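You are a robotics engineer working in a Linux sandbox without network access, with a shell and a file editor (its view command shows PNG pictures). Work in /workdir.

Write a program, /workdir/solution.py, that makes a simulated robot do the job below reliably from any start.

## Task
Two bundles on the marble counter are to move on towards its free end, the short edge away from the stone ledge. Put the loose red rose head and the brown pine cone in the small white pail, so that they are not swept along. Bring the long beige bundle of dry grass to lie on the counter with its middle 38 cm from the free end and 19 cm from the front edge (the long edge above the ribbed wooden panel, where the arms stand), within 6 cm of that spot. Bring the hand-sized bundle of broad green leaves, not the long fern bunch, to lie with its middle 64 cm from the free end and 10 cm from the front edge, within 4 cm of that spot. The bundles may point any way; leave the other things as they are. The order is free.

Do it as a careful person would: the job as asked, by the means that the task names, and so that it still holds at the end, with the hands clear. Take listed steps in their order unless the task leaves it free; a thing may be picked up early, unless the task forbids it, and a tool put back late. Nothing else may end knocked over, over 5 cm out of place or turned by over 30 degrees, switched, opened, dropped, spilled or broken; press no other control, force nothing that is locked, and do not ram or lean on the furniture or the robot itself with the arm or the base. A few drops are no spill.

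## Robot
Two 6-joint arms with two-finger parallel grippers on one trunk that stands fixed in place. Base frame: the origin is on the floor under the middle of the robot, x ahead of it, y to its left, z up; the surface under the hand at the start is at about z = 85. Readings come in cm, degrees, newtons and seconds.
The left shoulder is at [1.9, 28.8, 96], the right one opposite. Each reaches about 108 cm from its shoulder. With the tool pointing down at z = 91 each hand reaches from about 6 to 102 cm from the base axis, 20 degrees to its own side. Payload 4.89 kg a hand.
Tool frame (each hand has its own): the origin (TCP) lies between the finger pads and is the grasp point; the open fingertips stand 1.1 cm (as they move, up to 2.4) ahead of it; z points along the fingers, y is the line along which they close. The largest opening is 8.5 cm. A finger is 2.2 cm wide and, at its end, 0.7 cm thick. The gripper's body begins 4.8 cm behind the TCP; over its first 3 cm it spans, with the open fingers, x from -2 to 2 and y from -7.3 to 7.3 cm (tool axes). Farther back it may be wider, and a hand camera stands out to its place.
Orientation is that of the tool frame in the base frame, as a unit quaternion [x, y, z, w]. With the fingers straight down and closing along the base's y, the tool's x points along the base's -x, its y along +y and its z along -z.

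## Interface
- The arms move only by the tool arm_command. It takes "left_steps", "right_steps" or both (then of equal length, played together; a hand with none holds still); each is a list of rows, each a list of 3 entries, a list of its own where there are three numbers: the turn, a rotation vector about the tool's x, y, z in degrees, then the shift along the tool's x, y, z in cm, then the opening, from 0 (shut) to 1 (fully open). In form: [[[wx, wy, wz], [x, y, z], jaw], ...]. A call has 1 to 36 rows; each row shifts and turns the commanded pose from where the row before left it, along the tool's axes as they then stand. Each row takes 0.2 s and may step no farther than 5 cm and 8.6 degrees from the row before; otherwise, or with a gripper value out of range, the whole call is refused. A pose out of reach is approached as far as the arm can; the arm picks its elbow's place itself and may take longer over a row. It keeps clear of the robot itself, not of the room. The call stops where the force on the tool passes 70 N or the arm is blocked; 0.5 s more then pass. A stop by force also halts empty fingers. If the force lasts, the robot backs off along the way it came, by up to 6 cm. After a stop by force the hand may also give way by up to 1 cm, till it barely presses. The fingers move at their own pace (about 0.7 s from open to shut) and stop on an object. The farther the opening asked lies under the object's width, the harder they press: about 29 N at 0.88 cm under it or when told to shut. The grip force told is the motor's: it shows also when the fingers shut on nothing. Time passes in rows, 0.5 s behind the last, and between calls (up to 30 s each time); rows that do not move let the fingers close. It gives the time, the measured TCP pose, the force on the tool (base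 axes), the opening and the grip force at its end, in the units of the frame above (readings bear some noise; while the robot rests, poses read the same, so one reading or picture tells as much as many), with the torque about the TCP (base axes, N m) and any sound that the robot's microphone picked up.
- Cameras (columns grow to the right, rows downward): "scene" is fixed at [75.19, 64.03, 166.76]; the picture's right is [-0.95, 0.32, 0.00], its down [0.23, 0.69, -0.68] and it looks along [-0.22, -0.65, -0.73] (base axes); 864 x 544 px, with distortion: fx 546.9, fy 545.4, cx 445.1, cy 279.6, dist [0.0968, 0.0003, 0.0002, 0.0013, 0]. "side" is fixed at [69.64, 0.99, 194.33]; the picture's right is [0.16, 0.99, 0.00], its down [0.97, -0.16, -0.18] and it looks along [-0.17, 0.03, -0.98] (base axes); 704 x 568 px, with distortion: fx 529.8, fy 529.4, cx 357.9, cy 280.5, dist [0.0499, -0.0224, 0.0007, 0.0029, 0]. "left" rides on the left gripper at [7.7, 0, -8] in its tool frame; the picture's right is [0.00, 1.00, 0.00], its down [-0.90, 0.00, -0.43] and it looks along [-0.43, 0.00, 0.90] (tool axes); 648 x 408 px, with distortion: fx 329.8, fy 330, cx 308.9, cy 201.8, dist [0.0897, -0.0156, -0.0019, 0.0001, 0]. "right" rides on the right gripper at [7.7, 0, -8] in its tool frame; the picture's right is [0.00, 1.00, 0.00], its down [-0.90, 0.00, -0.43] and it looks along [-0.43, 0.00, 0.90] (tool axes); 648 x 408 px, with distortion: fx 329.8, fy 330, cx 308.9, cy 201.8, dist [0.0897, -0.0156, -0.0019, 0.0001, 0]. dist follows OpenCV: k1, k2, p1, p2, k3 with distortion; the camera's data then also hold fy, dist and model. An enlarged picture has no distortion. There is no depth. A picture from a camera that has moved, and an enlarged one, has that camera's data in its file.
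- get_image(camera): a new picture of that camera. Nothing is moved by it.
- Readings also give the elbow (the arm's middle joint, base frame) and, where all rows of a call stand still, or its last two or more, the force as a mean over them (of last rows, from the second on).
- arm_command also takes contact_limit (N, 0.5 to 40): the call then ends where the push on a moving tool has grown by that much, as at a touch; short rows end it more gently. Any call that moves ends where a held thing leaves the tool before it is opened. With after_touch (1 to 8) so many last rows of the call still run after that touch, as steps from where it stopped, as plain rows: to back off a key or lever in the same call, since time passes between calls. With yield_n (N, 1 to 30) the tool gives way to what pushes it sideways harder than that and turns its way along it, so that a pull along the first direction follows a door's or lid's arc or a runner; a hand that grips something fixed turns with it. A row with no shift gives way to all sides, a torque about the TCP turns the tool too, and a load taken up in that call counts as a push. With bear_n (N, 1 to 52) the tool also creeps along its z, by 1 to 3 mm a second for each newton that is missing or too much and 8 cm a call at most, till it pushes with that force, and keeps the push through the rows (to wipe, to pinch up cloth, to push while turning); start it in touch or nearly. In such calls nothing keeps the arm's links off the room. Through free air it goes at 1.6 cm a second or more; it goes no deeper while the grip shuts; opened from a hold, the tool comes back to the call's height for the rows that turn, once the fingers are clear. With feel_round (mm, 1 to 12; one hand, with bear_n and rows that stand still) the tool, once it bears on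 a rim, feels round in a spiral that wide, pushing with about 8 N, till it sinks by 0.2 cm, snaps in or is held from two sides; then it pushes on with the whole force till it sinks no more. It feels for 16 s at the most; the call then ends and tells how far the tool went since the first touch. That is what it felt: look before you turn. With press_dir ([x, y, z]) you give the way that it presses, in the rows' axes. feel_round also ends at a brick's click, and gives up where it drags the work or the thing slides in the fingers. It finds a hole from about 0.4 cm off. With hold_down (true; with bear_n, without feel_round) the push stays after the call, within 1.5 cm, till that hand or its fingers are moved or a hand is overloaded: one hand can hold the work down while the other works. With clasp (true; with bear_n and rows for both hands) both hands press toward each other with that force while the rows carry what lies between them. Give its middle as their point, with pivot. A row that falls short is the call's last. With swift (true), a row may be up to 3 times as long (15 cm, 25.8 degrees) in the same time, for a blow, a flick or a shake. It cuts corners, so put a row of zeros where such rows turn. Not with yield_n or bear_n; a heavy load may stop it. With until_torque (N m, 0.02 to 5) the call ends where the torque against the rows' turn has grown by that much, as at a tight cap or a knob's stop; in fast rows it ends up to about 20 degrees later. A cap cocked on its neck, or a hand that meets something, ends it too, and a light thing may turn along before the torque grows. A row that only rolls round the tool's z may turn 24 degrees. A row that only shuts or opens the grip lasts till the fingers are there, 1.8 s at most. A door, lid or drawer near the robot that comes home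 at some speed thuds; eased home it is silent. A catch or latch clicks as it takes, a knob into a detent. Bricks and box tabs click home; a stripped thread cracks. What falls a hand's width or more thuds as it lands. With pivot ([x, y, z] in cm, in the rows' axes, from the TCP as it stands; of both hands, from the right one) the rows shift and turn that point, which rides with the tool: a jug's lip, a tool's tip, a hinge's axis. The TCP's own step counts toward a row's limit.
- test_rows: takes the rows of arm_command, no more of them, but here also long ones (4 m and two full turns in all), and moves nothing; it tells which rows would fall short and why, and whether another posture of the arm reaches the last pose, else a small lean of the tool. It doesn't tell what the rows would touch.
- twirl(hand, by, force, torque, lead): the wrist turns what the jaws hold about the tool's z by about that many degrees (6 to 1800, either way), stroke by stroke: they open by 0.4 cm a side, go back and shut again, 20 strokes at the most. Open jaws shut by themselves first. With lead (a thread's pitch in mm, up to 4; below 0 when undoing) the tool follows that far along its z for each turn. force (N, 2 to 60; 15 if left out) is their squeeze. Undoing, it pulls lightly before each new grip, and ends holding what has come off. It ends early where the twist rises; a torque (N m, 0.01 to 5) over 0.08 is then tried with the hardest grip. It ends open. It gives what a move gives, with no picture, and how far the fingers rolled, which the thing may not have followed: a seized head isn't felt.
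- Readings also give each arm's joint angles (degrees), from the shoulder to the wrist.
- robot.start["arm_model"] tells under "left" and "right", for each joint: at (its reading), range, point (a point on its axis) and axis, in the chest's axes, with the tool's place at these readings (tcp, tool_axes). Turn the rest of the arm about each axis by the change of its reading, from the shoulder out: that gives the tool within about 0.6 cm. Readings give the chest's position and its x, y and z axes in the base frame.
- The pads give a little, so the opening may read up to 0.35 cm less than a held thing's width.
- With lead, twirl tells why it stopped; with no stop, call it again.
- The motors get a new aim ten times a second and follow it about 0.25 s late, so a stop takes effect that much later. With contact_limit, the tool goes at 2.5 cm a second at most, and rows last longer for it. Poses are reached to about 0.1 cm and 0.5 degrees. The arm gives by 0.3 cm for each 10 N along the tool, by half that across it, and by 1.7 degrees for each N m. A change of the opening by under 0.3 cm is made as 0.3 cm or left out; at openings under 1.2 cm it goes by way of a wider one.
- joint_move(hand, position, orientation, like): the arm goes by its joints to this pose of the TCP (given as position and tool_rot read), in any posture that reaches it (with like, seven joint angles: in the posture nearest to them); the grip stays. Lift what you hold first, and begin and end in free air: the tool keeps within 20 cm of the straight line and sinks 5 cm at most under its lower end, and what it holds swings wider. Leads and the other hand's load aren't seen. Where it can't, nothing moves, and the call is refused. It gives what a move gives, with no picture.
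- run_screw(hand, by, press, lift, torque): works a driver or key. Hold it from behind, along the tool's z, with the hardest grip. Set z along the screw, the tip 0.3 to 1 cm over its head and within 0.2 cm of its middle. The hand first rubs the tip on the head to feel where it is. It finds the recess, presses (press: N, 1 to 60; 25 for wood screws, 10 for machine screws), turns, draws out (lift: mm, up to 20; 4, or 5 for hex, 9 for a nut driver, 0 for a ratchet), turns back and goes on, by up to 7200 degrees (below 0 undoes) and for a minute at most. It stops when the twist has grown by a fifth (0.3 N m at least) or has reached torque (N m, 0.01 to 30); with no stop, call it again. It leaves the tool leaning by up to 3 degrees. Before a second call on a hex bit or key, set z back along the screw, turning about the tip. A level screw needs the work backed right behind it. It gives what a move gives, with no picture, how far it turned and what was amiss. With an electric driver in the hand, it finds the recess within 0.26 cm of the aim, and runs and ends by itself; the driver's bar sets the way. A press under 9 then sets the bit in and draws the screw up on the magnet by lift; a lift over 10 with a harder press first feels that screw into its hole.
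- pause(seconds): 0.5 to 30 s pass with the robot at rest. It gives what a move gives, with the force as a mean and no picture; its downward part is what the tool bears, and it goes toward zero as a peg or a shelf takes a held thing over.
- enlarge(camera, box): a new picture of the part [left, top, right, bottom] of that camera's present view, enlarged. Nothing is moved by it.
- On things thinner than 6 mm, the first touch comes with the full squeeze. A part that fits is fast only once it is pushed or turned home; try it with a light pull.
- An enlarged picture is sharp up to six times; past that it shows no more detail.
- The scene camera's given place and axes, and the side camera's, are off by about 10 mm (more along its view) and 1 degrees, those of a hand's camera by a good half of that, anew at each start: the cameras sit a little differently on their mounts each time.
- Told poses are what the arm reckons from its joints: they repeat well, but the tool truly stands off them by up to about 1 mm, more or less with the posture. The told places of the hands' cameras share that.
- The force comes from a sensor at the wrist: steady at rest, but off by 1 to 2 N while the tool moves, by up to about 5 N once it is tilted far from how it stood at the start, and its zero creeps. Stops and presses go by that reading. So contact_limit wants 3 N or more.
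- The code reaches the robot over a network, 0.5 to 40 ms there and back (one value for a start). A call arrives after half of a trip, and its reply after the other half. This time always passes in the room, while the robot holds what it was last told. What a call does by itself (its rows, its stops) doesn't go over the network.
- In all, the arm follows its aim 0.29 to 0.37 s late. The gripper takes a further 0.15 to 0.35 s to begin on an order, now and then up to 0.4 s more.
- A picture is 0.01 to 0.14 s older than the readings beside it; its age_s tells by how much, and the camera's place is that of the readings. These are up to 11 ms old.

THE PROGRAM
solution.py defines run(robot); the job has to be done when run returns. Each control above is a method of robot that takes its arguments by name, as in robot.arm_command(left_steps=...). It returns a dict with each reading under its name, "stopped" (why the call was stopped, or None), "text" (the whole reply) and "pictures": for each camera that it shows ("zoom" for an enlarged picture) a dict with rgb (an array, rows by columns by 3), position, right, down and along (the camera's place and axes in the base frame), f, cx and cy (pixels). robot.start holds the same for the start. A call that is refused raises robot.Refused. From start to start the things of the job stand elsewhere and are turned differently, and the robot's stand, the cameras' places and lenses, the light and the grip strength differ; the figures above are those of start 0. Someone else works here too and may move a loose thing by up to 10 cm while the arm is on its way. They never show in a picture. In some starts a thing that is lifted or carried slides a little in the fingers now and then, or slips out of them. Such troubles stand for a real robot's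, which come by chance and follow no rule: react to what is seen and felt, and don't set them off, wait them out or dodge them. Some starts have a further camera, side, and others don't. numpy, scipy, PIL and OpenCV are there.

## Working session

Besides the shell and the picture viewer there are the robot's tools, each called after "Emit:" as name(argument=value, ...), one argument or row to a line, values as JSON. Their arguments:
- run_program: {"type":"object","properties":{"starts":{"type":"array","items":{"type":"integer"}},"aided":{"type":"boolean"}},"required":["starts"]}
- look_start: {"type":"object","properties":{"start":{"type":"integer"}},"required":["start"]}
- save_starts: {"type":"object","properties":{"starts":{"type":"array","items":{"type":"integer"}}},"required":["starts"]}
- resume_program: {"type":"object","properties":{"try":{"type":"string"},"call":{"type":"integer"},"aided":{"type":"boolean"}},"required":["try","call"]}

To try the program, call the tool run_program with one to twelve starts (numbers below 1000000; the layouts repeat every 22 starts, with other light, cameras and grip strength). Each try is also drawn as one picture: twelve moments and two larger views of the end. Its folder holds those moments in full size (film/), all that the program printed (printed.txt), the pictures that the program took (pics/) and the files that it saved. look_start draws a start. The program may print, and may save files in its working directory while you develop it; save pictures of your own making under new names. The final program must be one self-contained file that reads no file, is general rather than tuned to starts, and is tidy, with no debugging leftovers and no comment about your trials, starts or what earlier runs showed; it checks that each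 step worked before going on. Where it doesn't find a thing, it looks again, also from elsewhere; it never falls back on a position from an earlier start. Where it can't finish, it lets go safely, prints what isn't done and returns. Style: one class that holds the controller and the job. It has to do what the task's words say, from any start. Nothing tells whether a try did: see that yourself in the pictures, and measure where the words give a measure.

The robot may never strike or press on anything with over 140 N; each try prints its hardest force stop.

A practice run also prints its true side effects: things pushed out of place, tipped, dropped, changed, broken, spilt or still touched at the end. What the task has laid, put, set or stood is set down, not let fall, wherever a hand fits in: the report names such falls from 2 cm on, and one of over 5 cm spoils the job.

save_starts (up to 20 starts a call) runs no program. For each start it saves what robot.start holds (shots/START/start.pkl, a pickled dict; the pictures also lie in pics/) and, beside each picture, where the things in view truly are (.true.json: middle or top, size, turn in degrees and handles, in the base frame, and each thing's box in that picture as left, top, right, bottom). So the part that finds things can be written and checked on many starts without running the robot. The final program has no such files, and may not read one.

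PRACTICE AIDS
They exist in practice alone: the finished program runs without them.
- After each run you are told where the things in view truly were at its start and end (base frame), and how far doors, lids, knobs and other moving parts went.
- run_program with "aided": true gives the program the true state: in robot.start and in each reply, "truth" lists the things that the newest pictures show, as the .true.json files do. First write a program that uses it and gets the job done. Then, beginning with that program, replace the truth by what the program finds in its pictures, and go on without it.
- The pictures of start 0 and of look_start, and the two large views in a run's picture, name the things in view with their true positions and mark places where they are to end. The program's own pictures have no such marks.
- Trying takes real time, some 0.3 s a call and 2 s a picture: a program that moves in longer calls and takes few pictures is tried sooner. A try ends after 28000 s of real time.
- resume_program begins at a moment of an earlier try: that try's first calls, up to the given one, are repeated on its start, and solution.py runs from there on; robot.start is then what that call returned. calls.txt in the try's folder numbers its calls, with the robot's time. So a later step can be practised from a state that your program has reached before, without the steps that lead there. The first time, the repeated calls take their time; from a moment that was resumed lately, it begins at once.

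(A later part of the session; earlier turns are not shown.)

View /workdir/dev/t.png

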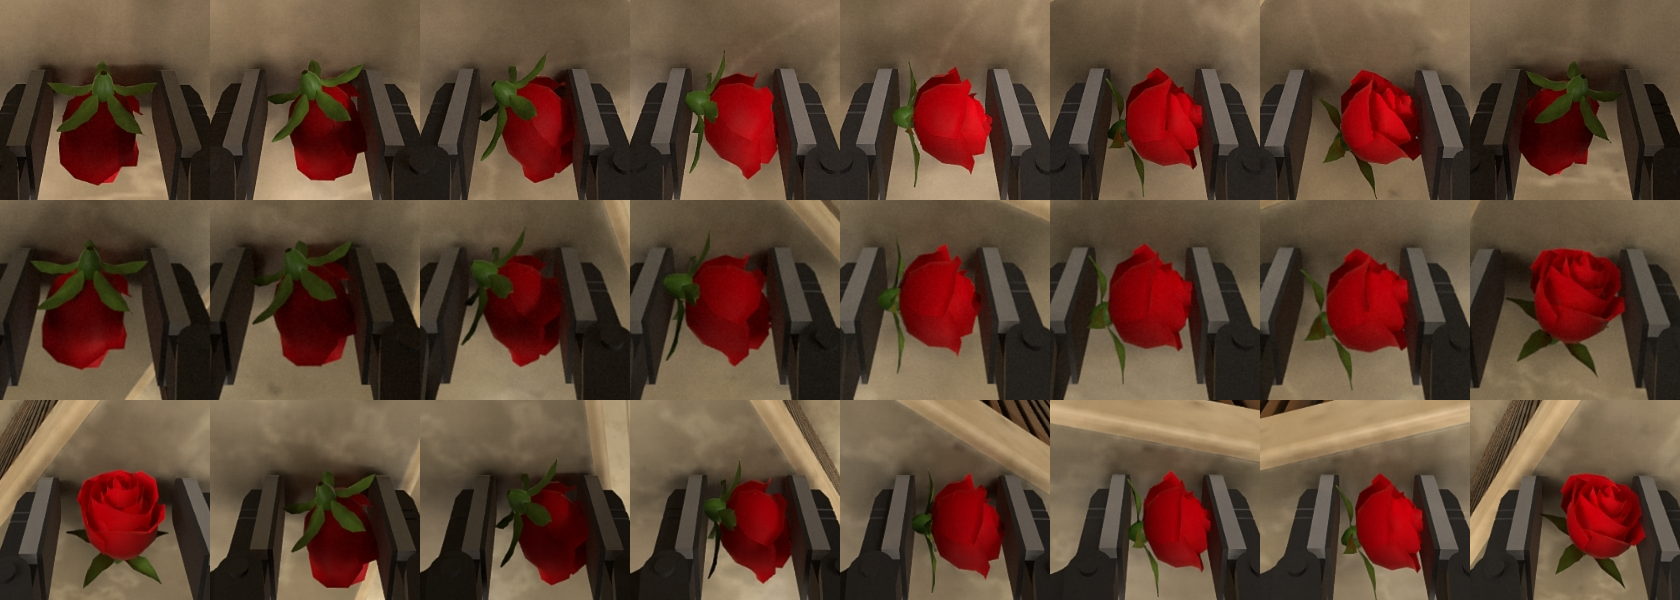

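```bash
cd /workdir; cat > dev/col.py <<'E'
import pickle, numpy as np, cv2
def proj(p,X):
    R=np.array([p['right'],p['down'],p['along']]); c=(np.array(X,float)-p['position'])@R.T
    K=np.array([[p['f'],0,p['cx']],[0,p.get('fy',p['f']),p['cy']],[0,0,1]])
    return cv2.projectPoints(c.reshape(-1,3),np.zeros(3),np.zeros(3),K,np.array(p.get('dist',np.zeros(5)),float))[0].reshape(-1,2),c.reshape(-1,3)[:,2]
rows=[]
for s in (3,5,7,8,10,13,16,18):
    L=pickle.load(open(f'runs/007_start{s}/views.pkl','rb'))
    T={}
    for v in L[:8]: T.update(v['truth'])
    out={}
    for v in L[:8]:
        if v['cam']!='right': continue
        p=v['pic']; im=cv2.GaussianBlur(p['rgb'].astype(np.float32),(0,0),1)+2
        ct=np.array(T['marble counter']['top'])
        g=np.mgrid[-10:50:2,-40:45:2].reshape(2,-1).T
        uv,z=proj(p,np.c_[g+ct[:2],np.full(len(g),85)]); ok=(uv[:,0]>0)&(uv[:,0]<647)&(uv[:,1]>0)&(uv[:,1]<250)&(z>0)
        ref=np.median(im[uv[ok,1].astype(int),uv[ok,0].astype(int)],0)
        out.setdefault('ref',[]).append(ref)
        for n,off in (('rose head',[0,0,0]),('pine cone',[0,0,0]),('dry grass bundle',[0,-10,0]),('bundle of washed leaves',[0,0,1]),('dye pail',[0,0,7.5]),('fern bunch',[0,0,0])):
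            if n not in T: continue
            uv,z=proj(p,np.array(T[n]['centre'])+off); u,w=uv[0].astype(int)
            if 5<u<640 and 5<w<255:
                c=np.median(im[w-3:w+4,u-3:u+4].reshape(-1,3),0)/ref
                out.setdefault(n,[]).append([np.log(c[0]/c[1]),np.log(c[2]/c[1]),np.log(c.max())])
    print(s,' '.join(f"{n[:6]}{np.round(np.median(x,0),2 if n!='ref' else 0).tolist()}" for n,x in out.items()))
    rows.append(np.hstack([cv2.resize(v['pic']['rgb'][:,:,::-1],(432,272),interpolation=cv2.INTER_AREA) for v in [[v for v in L if v['tag']==t][-1] for t in ('pail held pine cone','pail over rose head','inside','fallen') if any(v['tag']==t for v in L)]]+[np.zeros((272,432,3),np.uint8)]*2)[:,:432*4])
cv2.imwrite('dev/t.png',np.vstack([rows[i] for i in (0,2,3,4,6)]))
E
python3 dev/col.py
```

```text
3 ref[150.0, 131.0, 103.0] rose h[1.8600000143051147, 0.3499999940395355, 0.10000000149011612] dry gr[0.07000000029802322, -0.2199999988079071, 0.09000000357627869] bundle[-0.5, -0.4000000059604645, -0.3499999940395355] fern b[-0.550000011920929, -1.2899999618530273, -0.4699999988079071] pine c[0.23000000417232513, -0.12999999523162842, -0.699999988079071]
5 ref[126.0, 109.0, 86.0] rose h[2.2699999809265137, 0.5, 0.14000000059604645] dry gr[0.07999999821186066, -0.23999999463558197, 0.1899999976158142] bundle[-0.5, -0.3499999940395355, -0.4099999964237213] fern b[-0.5699999928474426, -1.5800000429153442, -0.6299999952316284] dye pa[1.2100000381469727, 0.4699999988079071, -0.41999998688697815]
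7 ref[138.0, 118.0, 92.0] rose h[2.109999895095825, 0.3400000035762787, 0.15000000596046448] bundle[-0.47999998927116394, -0.3100000023841858, -0.3100000023841858] fern b[-0.5400000214576721, -1.4500000476837158, -0.5799999833106995] pine c[0.25999999046325684, -0.2199999988079071, -1.0099999904632568] dry gr[0.009999999776482582, -0.03999999910593033, -0.07999999821186066] dye pa[1.159999966621399, 0.4399999976158142, -0.36000001430511475]
8 ref[158.0, 140.0, 108.0] rose h[2.950000047683716, 0.6299999952316284, -0.07999999821186066] dry gr[0.07999999821186066, -0.20999999344348907, 0.23999999463558197] bundle[-0.5600000023841858, -0.5299999713897705, -0.4699999988079071] fern b[-0.47999998927116394, -1.3899999856948853, -0.49000000953674316] pine c[0.3199999928474426, -0.28999999165534973, -1.059999942779541]
10 ref[160.0, 135.0, 102.0] rose h[0.6200000047683716, -0.5899999737739563, -0.47999998927116394] dry gr[0.07000000029802322, -0.23000000417232513, 0.23999999463558197] bundle[-0.550000011920929, -0.44999998807907104, -0.4699999988079071] fern b[-0.5400000214576721, -1.4600000381469727, -0.5799999833106995] pine c[0.4000000059604645, -0.5799999833106995, -0.9700000286102295]
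13 ref[155.0, 133.0, 102.0] rose h[2.0199999809265137, 0.3400000035762787, 0.03999999910593033] dry gr[0.07999999821186066, -0.23000000417232513, 0.1899999976158142] bundle[-0.5600000023841858, -0.5600000023841858, -0.5400000214576721] fern b[-0.5600000023841858, -1.4199999570846558, -0.6000000238418579] dye pa[1.149999976158142, 0.4300000071525574, -0.44999998807907104] pine c[0.25999999046325684, -0.07999999821186066, -1.2000000476837158]
16 ref[153.0, 137.0, 107.0] rose h[0.1599999964237213, -0.18000000715255737, -0.38999998569488525] dry gr[0.07999999821186066, -0.23000000417232513, 0.25999999046325684] bundle[-0.6000000238418579, -0.5899999737739563, -0.5400000214576721] fern b[-0.4399999976158142, -1.7400000095367432, -0.7799999713897705] pine c[0.41999998688697815, -0.6200000047683716, -1.0299999713897705]
18 ref[156.0, 144.0, 113.0] rose h[1.809999942779541, 0.30000001192092896, 0.05999999865889549] dry gr[0.07999999821186066, -0.20999999344348907, 0.20000000298023224] bundle[-0.5400000214576721, -0.4300000071525574, -0.3499999940395355] fern b[-0.5099999904632568, -1.2799999713897705, -0.46000000834465027]
```

View /workdir/dev/t.png

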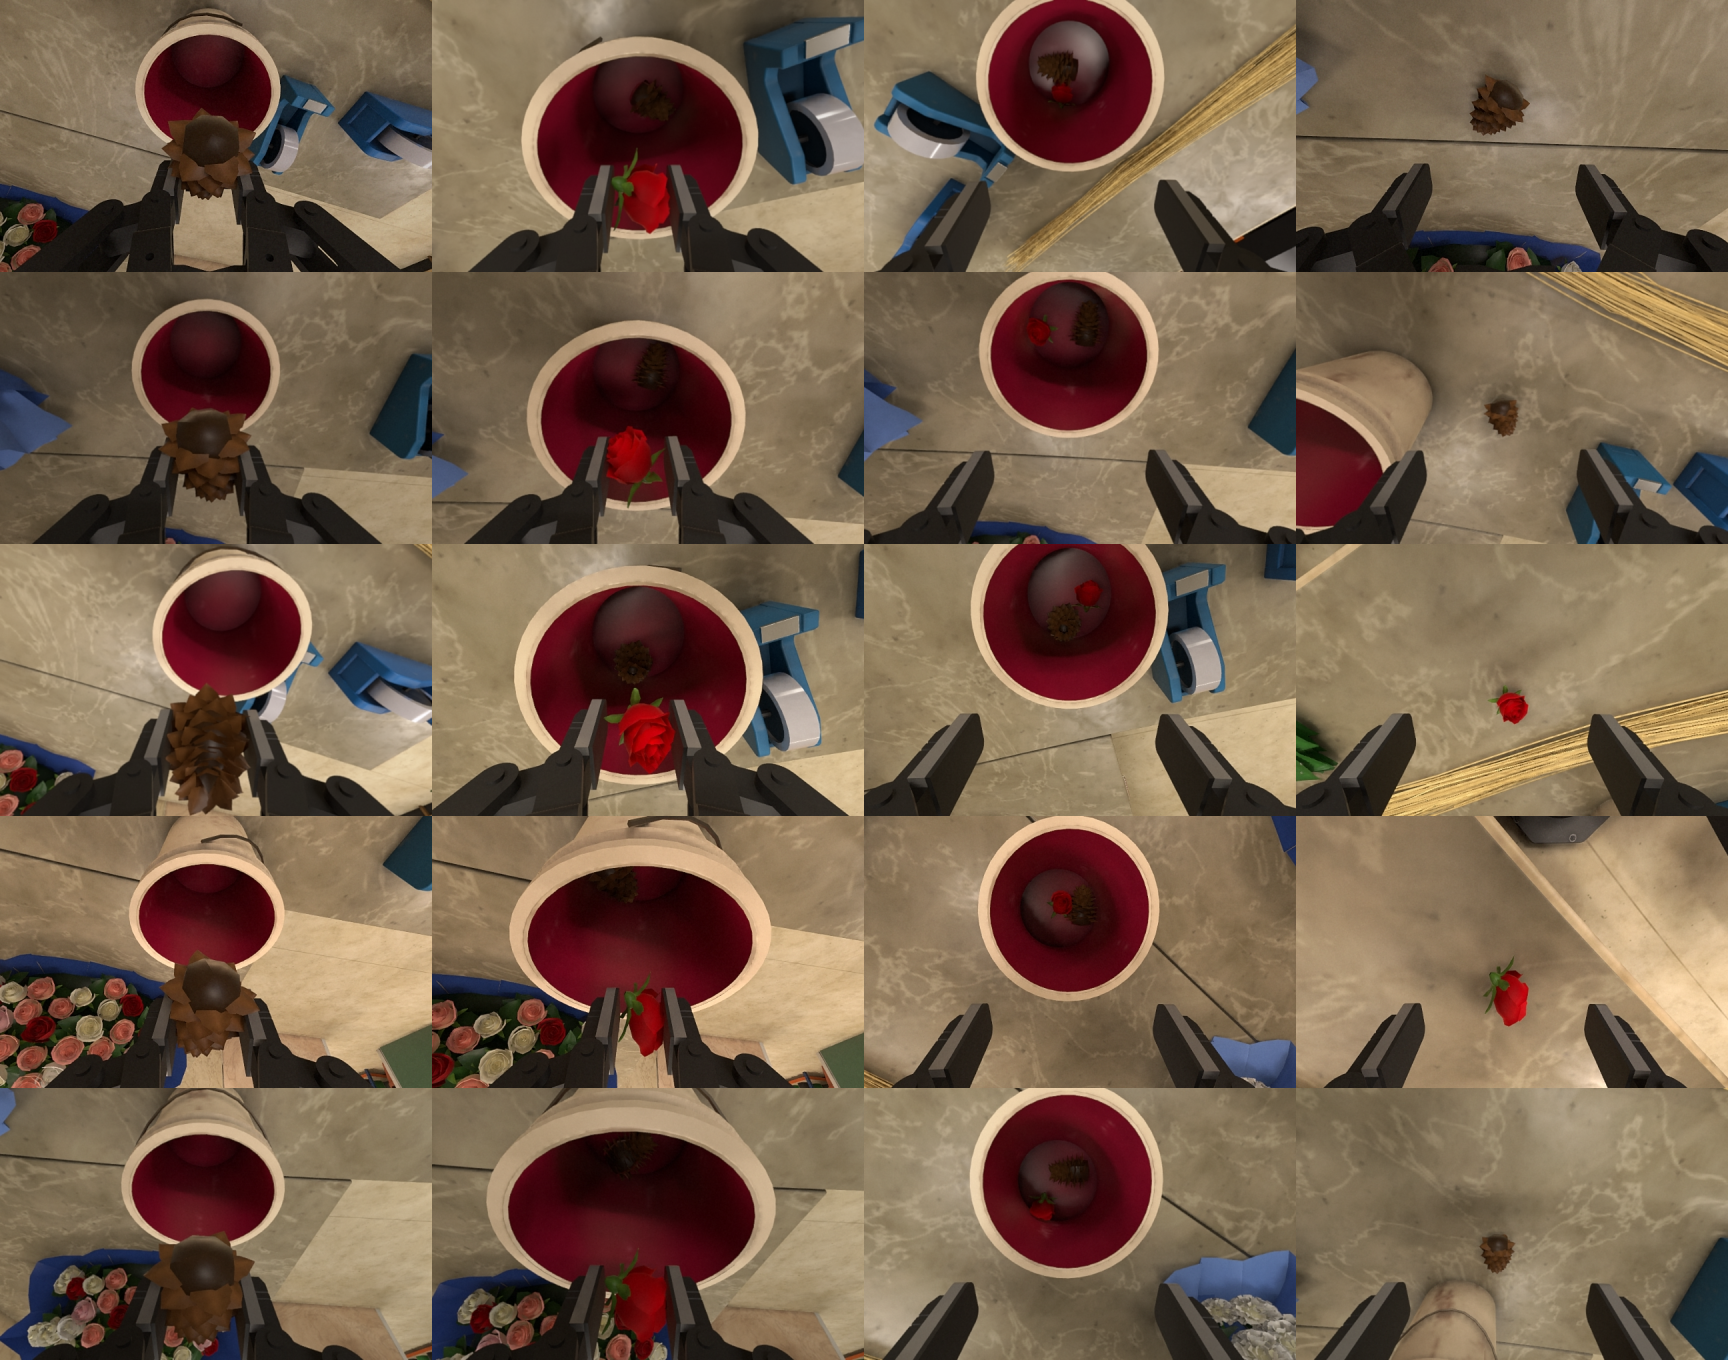

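```bash
cd /workdir; ls; ls dev runs; cat dev/core.py dev/reach.py; nproc; python3 -c "import cv2, scipy, numpy; print(cv2.__version__, scipy.__version__, numpy.__version__)"
```

```text
dev
pics
runs
shots
solution.py
start0
dev:
base.py
col.py
core.py
e1.py
e2.py
e3.py
e4.py
e5.py
e6.py
e7.py
m1.png
m2.png
m3.png
mont.py
reach.py
shape.py
summ.py
t.png
tile.py

runs:
003_start0
004_start0
005_start0
005_start22
005_start44
006_start66
007_start10
007_start13
007_start16
007_start18
007_start3
007_start5
007_start7
007_start8
008_start10
009_start10
010_start10
011_start10
012_start0
012_start10
012_start35
import numpy as np, cv2, pickle, sys
from scipy.spatial.transform import Rotation
DOWN=np.diag([-1.,1.,-1.])
HANDS=('left','right')
def attitude(pose):
    return (Rotation.from_rotvec([pose[5],-pose[4],0],degrees=True)*Rotation.from_euler('z',pose[3],degrees=True)).as_matrix()@DOWN
def pose_of(p,R):
    z=R[:,2]; s=np.hypot(z[0],z[1]); lean=z[:2]/max(s,1e-9)*np.degrees(np.arctan2(s,-z[2]))
    M=Rotation.from_rotvec([lean[1],-lean[0],0],degrees=True).as_matrix().T@R@DOWN
    return np.array([*p,np.degrees(np.arctan2(M[1,0],M[0,0])),*lean])
class C:
    def __init__(s,robot):
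        s.r=robot; s.last=robot.start; s.jaw={h:8.5 for h in HANDS}; s.truth={}; s.upd(robot.start); s.log=[]; s.f=open('log.txt','w')
    def upd(s,d):
        if 'left_position' in d: s.last=d
        for t in d.get('truth') or []: s.truth[t['name']]=t
        return d
    def pose(s,h): return pose_of(s.last[h+'_position'],Rotation.from_quat(s.last[h+'_tool_rot']).as_matrix())
    def move(s,goals,step=4.5,**kw):
        goals={h:np.array(g,float) for h,g in goals.items()}
        n=1
        for h,g in goals.items():
            d=g-s.pose(h); n=max(n,int(np.ceil(np.linalg.norm(d[:3])/step)),int(np.ceil(np.linalg.norm(d[3:])/7.5)))
        rows={}
        for h,g in goals.items():
            P=np.linspace(s.pose(h),g,n+1); rows[h]=[]
            for a,b in zip(P,P[1:]):
                A,B=attitude(a),attitude(b)
                rows[h].append([Rotation.from_matrix(A.T@B).as_rotvec(degrees=True).tolist(),(A.T@(b-a)[:3]).tolist(),s.jaw[h]/8.5])
        for i in range(0,n,36):
            d=s.upd(s.r.arm_command(**{h+'_steps':r[i:i+36] for h,r in rows.items()},**kw))
            if d['stopped']: break
        for h,g in goals.items(): print(h,np.round(g,1),np.round(s.pose(h)-g,1),d[h+'_wrist_force'],d[h+'_grip_width'],d[h+'_grip_force'],d[h+'_joint angles'],d['stopped'],d['clock'],file=s.f,flush=True)
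        return d
    def grip(s,h,w):
        s.jaw[h]=w; d=s.upd(s.r.arm_command(**{h+'_steps':[[[0,0,0],[0,0,0],w/8.5]]}))
        print(h,'grip',w,d[h+'_grip_width'],d[h+'_grip_force'],d[h+'_wrist_force'],d['stopped'],d['clock'],file=s.f,flush=True); return d
    def pic(s,c,tag='',box=None):
        d=s.upd(s.r.get_image(camera=c) if box is None else s.r.enlarge(camera=c,box=box)); p=d['pictures'][c if box is None else 'zoom']
        s.log.append(dict(tag=tag,cam=c,pic=p,read={k:v for k,v in s.last.items() if k not in('pictures','text','truth')},truth=dict(s.truth)))
        return p
    def T(s,n): return np.array(s.truth[n]['centre'])
    def save(s): pickle.dump(s.log,open('views.pkl','wb'))
class Arm:
    def __init__(self,start,hand):
        m=start['arm_model'][hand]; axes=np.array(start['chest axes']); o=np.array(start['chest position'])
        P=o+np.array(m['point'])@axes; A=np.array(m['axis'])@axes; tcp=o+np.array(m['tcp'])@axes
        n=A[1]; flat=lambda v: np.linalg.norm(v-(v@n)*n)
        self.base=np.array([P[0][0],P[0][1],P[1][2]])
        W=P[6]+A[6]*((P[5]-P[6])@A[6])
        self.side=(W-self.base)@n; self.upper=flat(P[3]-P[1]); self.fore=flat(P[4]-P[3]); self.link=flat(W-P[4]); self.tool=np.linalg.norm(tcp-W)
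    def heading(self,p):
        d=np.asarray(p)[:2]-self.base[:2]
        return np.degrees(np.arctan2(d[1],d[0])-np.arcsin(np.clip(self.side/np.linalg.norm(d),-1,1)))
    def stretch(self,pose):
        z=attitude(pose)[:,2]; W=pose[:3]-self.tool*z; a=np.radians(self.heading(W))
        n=np.array([-np.sin(a),np.cos(a),0]); u=np.cross(z,n); u/=np.linalg.norm(u)
        v=W-self.link*u-self.base; v-=(v@n)*n
        return np.linalg.norm(v)/(self.upper+self.fore)
    def fit(self,p,turn=0,offset=(0,0,0),least=0,also=0):
        a=self.heading(p); f=np.array([np.cos(np.radians(a)),np.sin(np.radians(a))])
        for lean in range(least,62,2):
            q=np.array([*p,a+turn,*(lean*f)]); q[:3]-=attitude(q)@offset
            if max(self.stretch(q),self.stretch(q+[0,0,also,0,0,0]))<0.985: return q
2
4.12.0 1.16.1 2.3.5
```

```bash
cd /workdir; cat dev/e5.py dev/tile.py; cat shots/0/pics/*scene*.true.json 2>/dev/null | head -c 3500; ls shots/0 shots/0/pics
```

```text
def run(robot):
    s=C(robot); arms={h:Arm(robot.start,h) for h in HANDS}
    print([(a.side,a.upper,a.fore,a.link,a.tool) for a in arms.values()],file=s.f)
    for L,R in (([38,25,128,0,0,0],[38,-20,128,0,0,0]),([55,38,120,70,0,0],[62,-20,122,50,8,0]),([64,22,122,-60,8,0],[54,-24,120,-40,0,0]),([45,36,120,0,-15,0],[45,-18,120,0,-15,0])):
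        s.move({'left':L,'right':R}); s.pic('left','survey'); s.pic('right','survey')
    park={'left':[40,45,120,0,0,0],'right':[40,-35,120,0,0,0]}
    s.move(park)
    pail=s.T('dye pail')
    def go(h,q,**k): return s.move({h:q},**k)
    for name in ('pine cone','rose head'):
        c=s.T(name)
        h=min(HANDS,key=lambda h:max(np.linalg.norm(p[:2]-arms[h].base[:2]) for p in (c,pail))); A=arms[h]
        for attempt in range(3):
            c=s.T(name)
            go(h,A.fit(c,0,(-4,0,25))); s.pic(h,'look '+name); c=s.T(name)
            g=A.fit([c[0],c[1],87.8],0,also=8)
            go(h,g+[0,0,6.5,0,0,0]); s.pic(h,'hover '+name)
            if np.linalg.norm(c-s.T(name))>0.7: continue
            go(h,g,step=1,contact_limit=4); s.pic(h,'low '+name)
            if name=='pine cone': d=s.grip(h,2.2)
            else:
                for w in (3.6,3.3,3.0,2.7,2.4):
                    d=s.grip(h,w)
                    if d[h+'_grip_force']>2: break
            if name=='pine cone' and attempt==0:
                q=s.pose(h); q[2]=96; q[0]-=2; q[4:]+=q[4:]*0+[20,0]; go(h,q); s.grip(h,8.5); s.r.pause(seconds=2); q[2]=105; go(h,A.fit(q[:3])); s.pic(h,'fallen'); continue
            d=go(h,A.fit([c[0],c[1],107]),step=3)
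            if d[h+'_grip_force']<1: s.grip(h,8.5); s.pic(h,'fallen'); continue
            go(h,A.fit([pail[0],pail[1],100],0,(1,0,12)),step=3); s.pic(h,'pail held '+name); pail=s.T('dye pail')
            go(h,A.fit([pail[0],pail[1],104]),step=3); s.pic(h,'pail over '+name)
            d=go(h,A.fit([pail[0],pail[1],99],also=5),step=1,contact_limit=4)
            s.grip(h,d[h+'_grip_width']+0.9); go(h,A.fit([pail[0],pail[1],107])); s.grip(h,8.5)
            break
        q=A.fit([pail[0],pail[1],100],0,(3,0,9))
        if np.hypot(*q[4:])>6: q=A.fit([pail[0],pail[1],100],-150 if h=='right' else 150,(3,0,9))
        go(h,q); s.pic(h,'inside'); s.pic(h,'inside zoom',[150,40,480,300])
        go(h,park[h])
    s.save()
import sys, cv2, numpy as np, os
out=sys.argv[1]; cols=int(sys.argv[2]); W=int(sys.argv[3]); fs=sys.argv[4:]
H=int(W*0.66); ims=[]
for f in fs:
    im=cv2.imread(f); k=min(W/im.shape[1],H/im.shape[0])
    im=cv2.resize(im,None,fx=k,fy=k,interpolation=cv2.INTER_AREA if k<1 else cv2.INTER_CUBIC)
    c=np.zeros((H,W,3),np.uint8); c[:min(H,im.shape[0]),:min(W,im.shape[1])]=im[:H,:W]
    cv2.putText(c,os.path.basename(f)[:-4],(5,18),0,0.55,(0,255,255),2); ims.append(c)
while len(ims)%cols: ims.append(ims[0]*0)
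cv2.imwrite(out,np.vstack([np.hstack(ims[i:i+cols]) for i in range(0,len(ims),cols)]))
{"time_s": 0.0, "things": [{"name": "rose head", "centre": [39.9, -5.7, 86.7], "size": [3.9, 4.0, 3.5], "yaw": 116.0, "tilt": 0, "foot_top_z": [85.0, 88.5], "box": [495, 266, 513, 286]}, {"name": "dye pail", "centre": [81.3, -0.6, 92.5], "size": [13.2, 12.9, 15.0], "yaw": 65.0, "tilt": 0, "foot_top_z": [85.0, 100.0], "box": [240, 267, 336, 381]}, {"name": "pine cone", "centre": [74.0, -16.8, 87.8], "size": [4.4, 4.4, 5.6], "yaw": 121.0, "tilt": 0, "foot_top_z": [85.0, 90.6], "box": [317, 260, 340, 287]}, {"name": "dry grass bundle", "centre": [62.0, 3.0, 87.7], "size": [13.3, 71.8, 5.5], "yaw": 0.0, "tilt": 0, "foot_top_z": [85.0, 90.5], "box": [340, 218, 463, 547]}, {"name": "marble counter", "top": [49.0, 10.0, 85.0], "size": [40.0, 24.0], "yaw": -90.0}, {"name": "bundle of washed leaves", "centre": [45.4, -22.7, 86.7], "size": [11.7, 8.8, 3.5], "yaw": 0.0, "tilt": 0, "foot_top_z": [85.0, 88.5], "box": [426, 212, 476, 245]}]}shots/0:
pics
start.pkl

shots/0/pics:
000_left.json
000_left.png
000_left.true.json
000_right.json
000_right.png
000_right.true.json
000_scene.json
000_scene.png
000_scene.true.json
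000_side.json
000_side.png
000_side.true.json
```

View /workdir/start0/pics/000_scene.png

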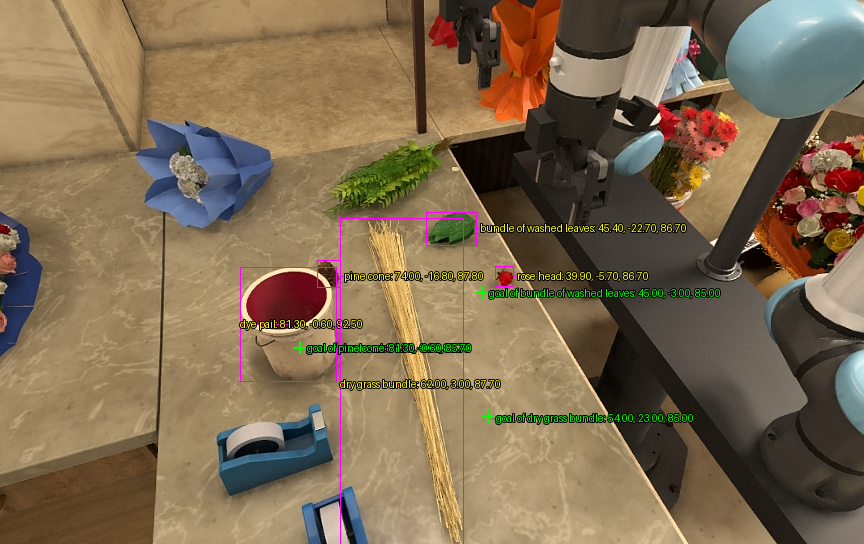

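```bash
cd /workdir; cat > dev/vw.py <<'E'
import sys,pickle,cv2,numpy as np
def sheet(ims,cols,out,W=648,labels=None):
    H=int(W*408/648); L=[]
    for i,im in enumerate(ims):
        k=min(W/im.shape[1],H/im.shape[0]); im=cv2.resize(im,None,fx=k,fy=k,interpolation=cv2.INTER_AREA)
        c=np.zeros((H,W,3),np.uint8); c[:min(H,im.shape[0]),:min(W,im.shape[1])]=im[:H,:W]
        cv2.putText(c,str(labels[i] if labels else i),(5,18),0,0.55,(255,255,0),2); L.append(c)
    while len(L)%cols: L.append(L[0]*0)
    cv2.imwrite(out,np.vstack([np.hstack(L[i:i+cols]) for i in range(0,len(L),cols)])[...,::-1])
if __name__=='__main__':
    V=pickle.load(open(sys.argv[1]+'/views.pkl','rb')); idx=eval(sys.argv[2]); cols=int(sys.argv[3]); W=int(sys.argv[4])
    idx=[i for i in idx if i<len(V)]
    sheet([V[i]['pic']['rgb'] for i in idx],cols,'dev/t.png',W,[f"{i} {V[i]['cam']} {V[i]['tag']}" for i in idx])
E
python3 dev/vw.py runs/007_start3 "range(8)" 2 648; python3 - <<'E'
import pickle
V=pickle.load(open('/workdir/runs/007_start3/views.pkl','rb'))
for i,v in enumerate(V): print(i,v['cam'],v['tag'],end='; ')
print({k:(v if k!='rgb' else v.shape) for k,v in V[0]['pic'].items()})
E
```

```text
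0 left survey; 1 right survey; 2 left survey; 3 right survey; 4 left survey; 5 right survey; 6 left survey; 7 right survey; 8 right look pine cone; 9 right hover pine cone; 10 right low pine cone; 11 right fallen; 12 right look pine cone; 13 right hover pine cone; 14 right low pine cone; 15 right fallen; 16 right look pine cone; 17 right hover pine cone; 18 right low pine cone; 19 right pail held pine cone; 20 right pail over pine cone; 21 right inside; 22 right inside zoom; 23 left look rose head; 24 left hover rose head; 25 left low rose head; 26 left pail held rose head; 27 left pail over rose head; 28 left inside; 29 left inside zoom; {'position': array([ 30.31,  25.13, 135.97]), 'right': array([ 0.0016,  1.    , -0.0015]), 'down': array([ 9.035e-01, -7.000e-04,  4.286e-01]), 'along': array([ 0.4286, -0.0021, -0.9035]), 'f': 329.8, 'cx': 308.9, 'cy': 201.8, 'fy': 330.0, 'dist': array([ 0.0897, -0.0156, -0.0019,  0.0001,  0.    ]), 'model': 'radial', 'age_s': 0.105, 'rgb': (408, 648, 3)}
```

View /workdir/dev/t.png

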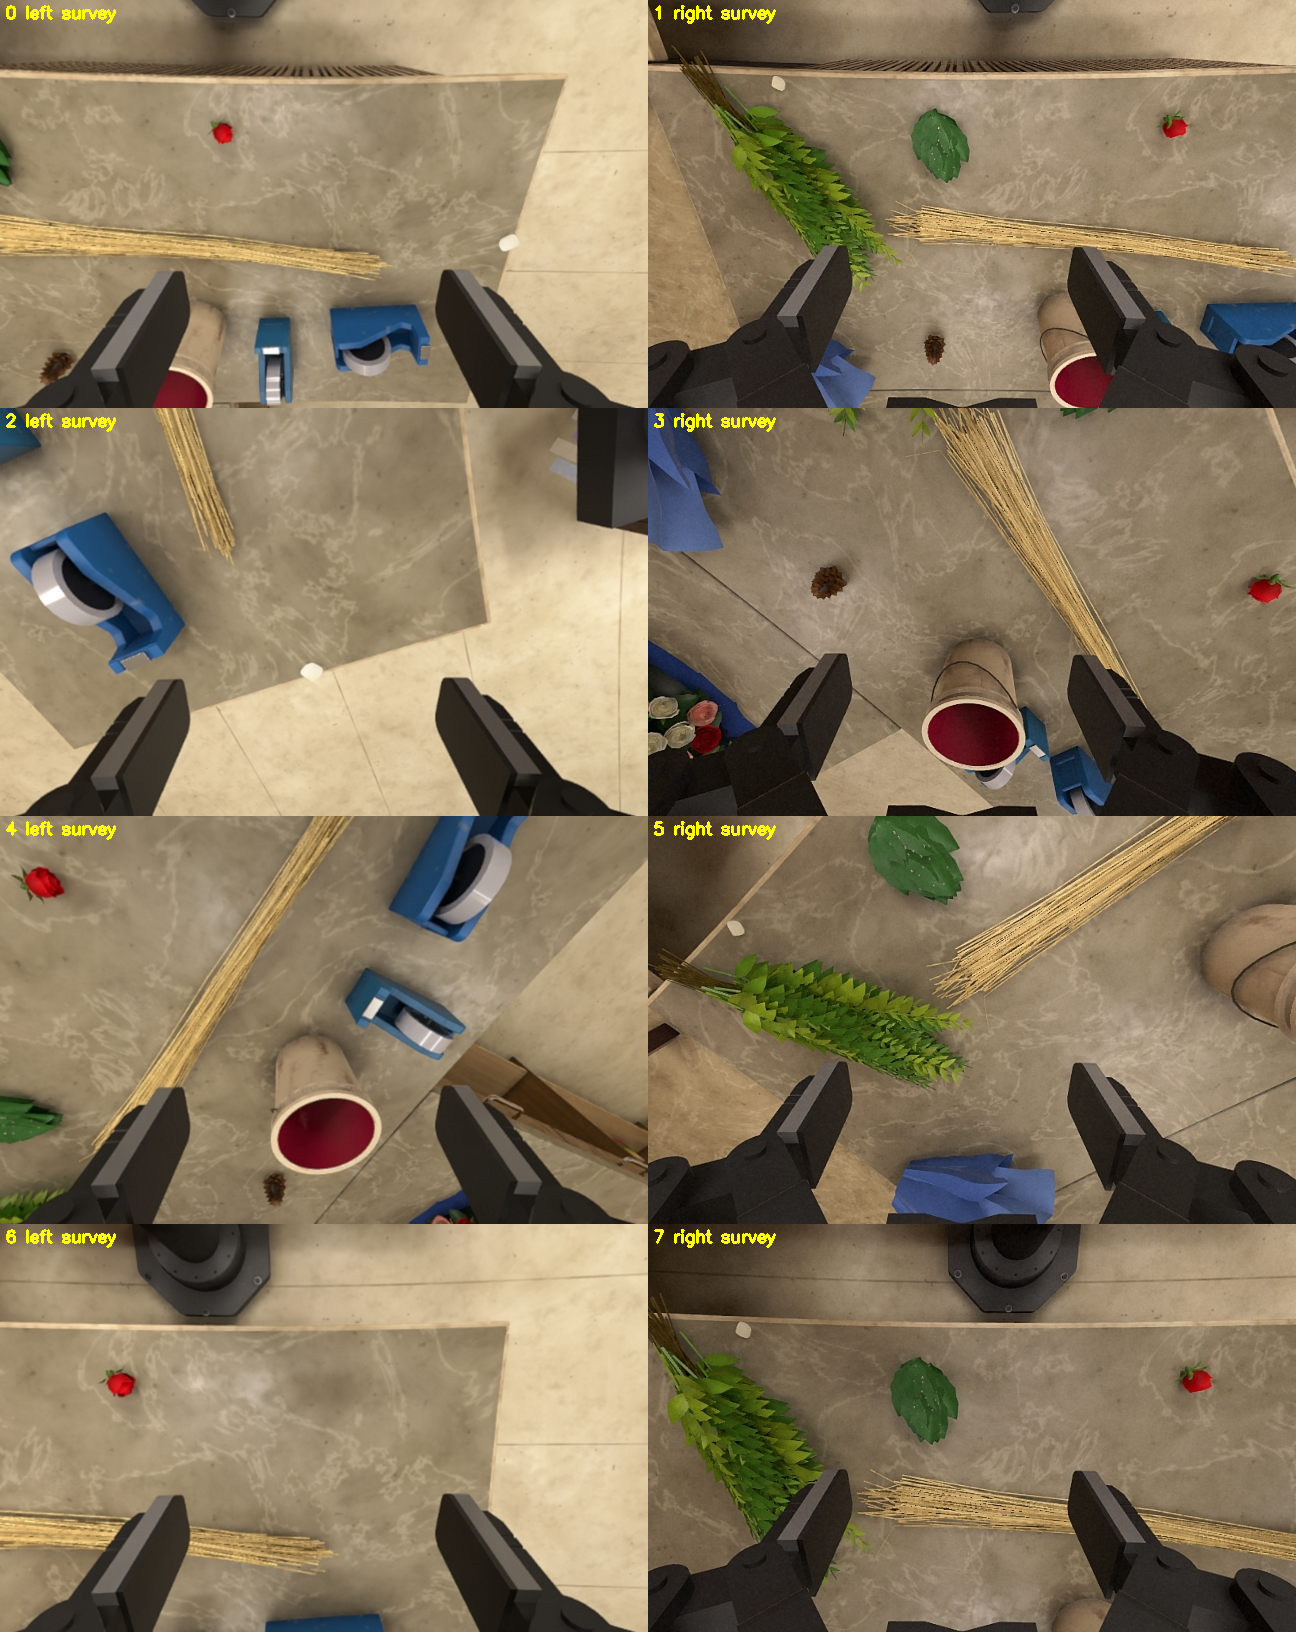

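```bash
cd /workdir; ls runs/007_start3 runs/007_start3/pics | head -30; head -12 runs/007_start3/calls.txt; python3 dev/vw.py runs/007_start3 "[8,9,11,13,16,17,19,20,21,23,24,26,27,28,29]" 3 480
```

```text
runs/007_start3:
calls.txt
film
film.png
log.txt
pics
printed.txt
solution.py
views.pkl

runs/007_start3/pics:
000_left.json
000_left.png
000_right.json
000_right.png
000_scene.json
000_scene.png
000_side.json
000_side.png
002_left.json
002_left.png
003_right.json
003_right.png
005_left.json
005_left.png
006_right.json
006_right.png
009_left.json
009_left.png
010_right.json
1 1.4 s arm_command
2 1.4 s get_image
3 1.4 s get_image
4 4.1 s arm_command
5 4.2 s get_image
6 4.2 s get_image
7 8.5 s arm_command
8 8.5 s get_image
9 8.6 s get_image
10 11.1 s arm_command
11 11.1 s get_image
12 11.1 s get_image
```

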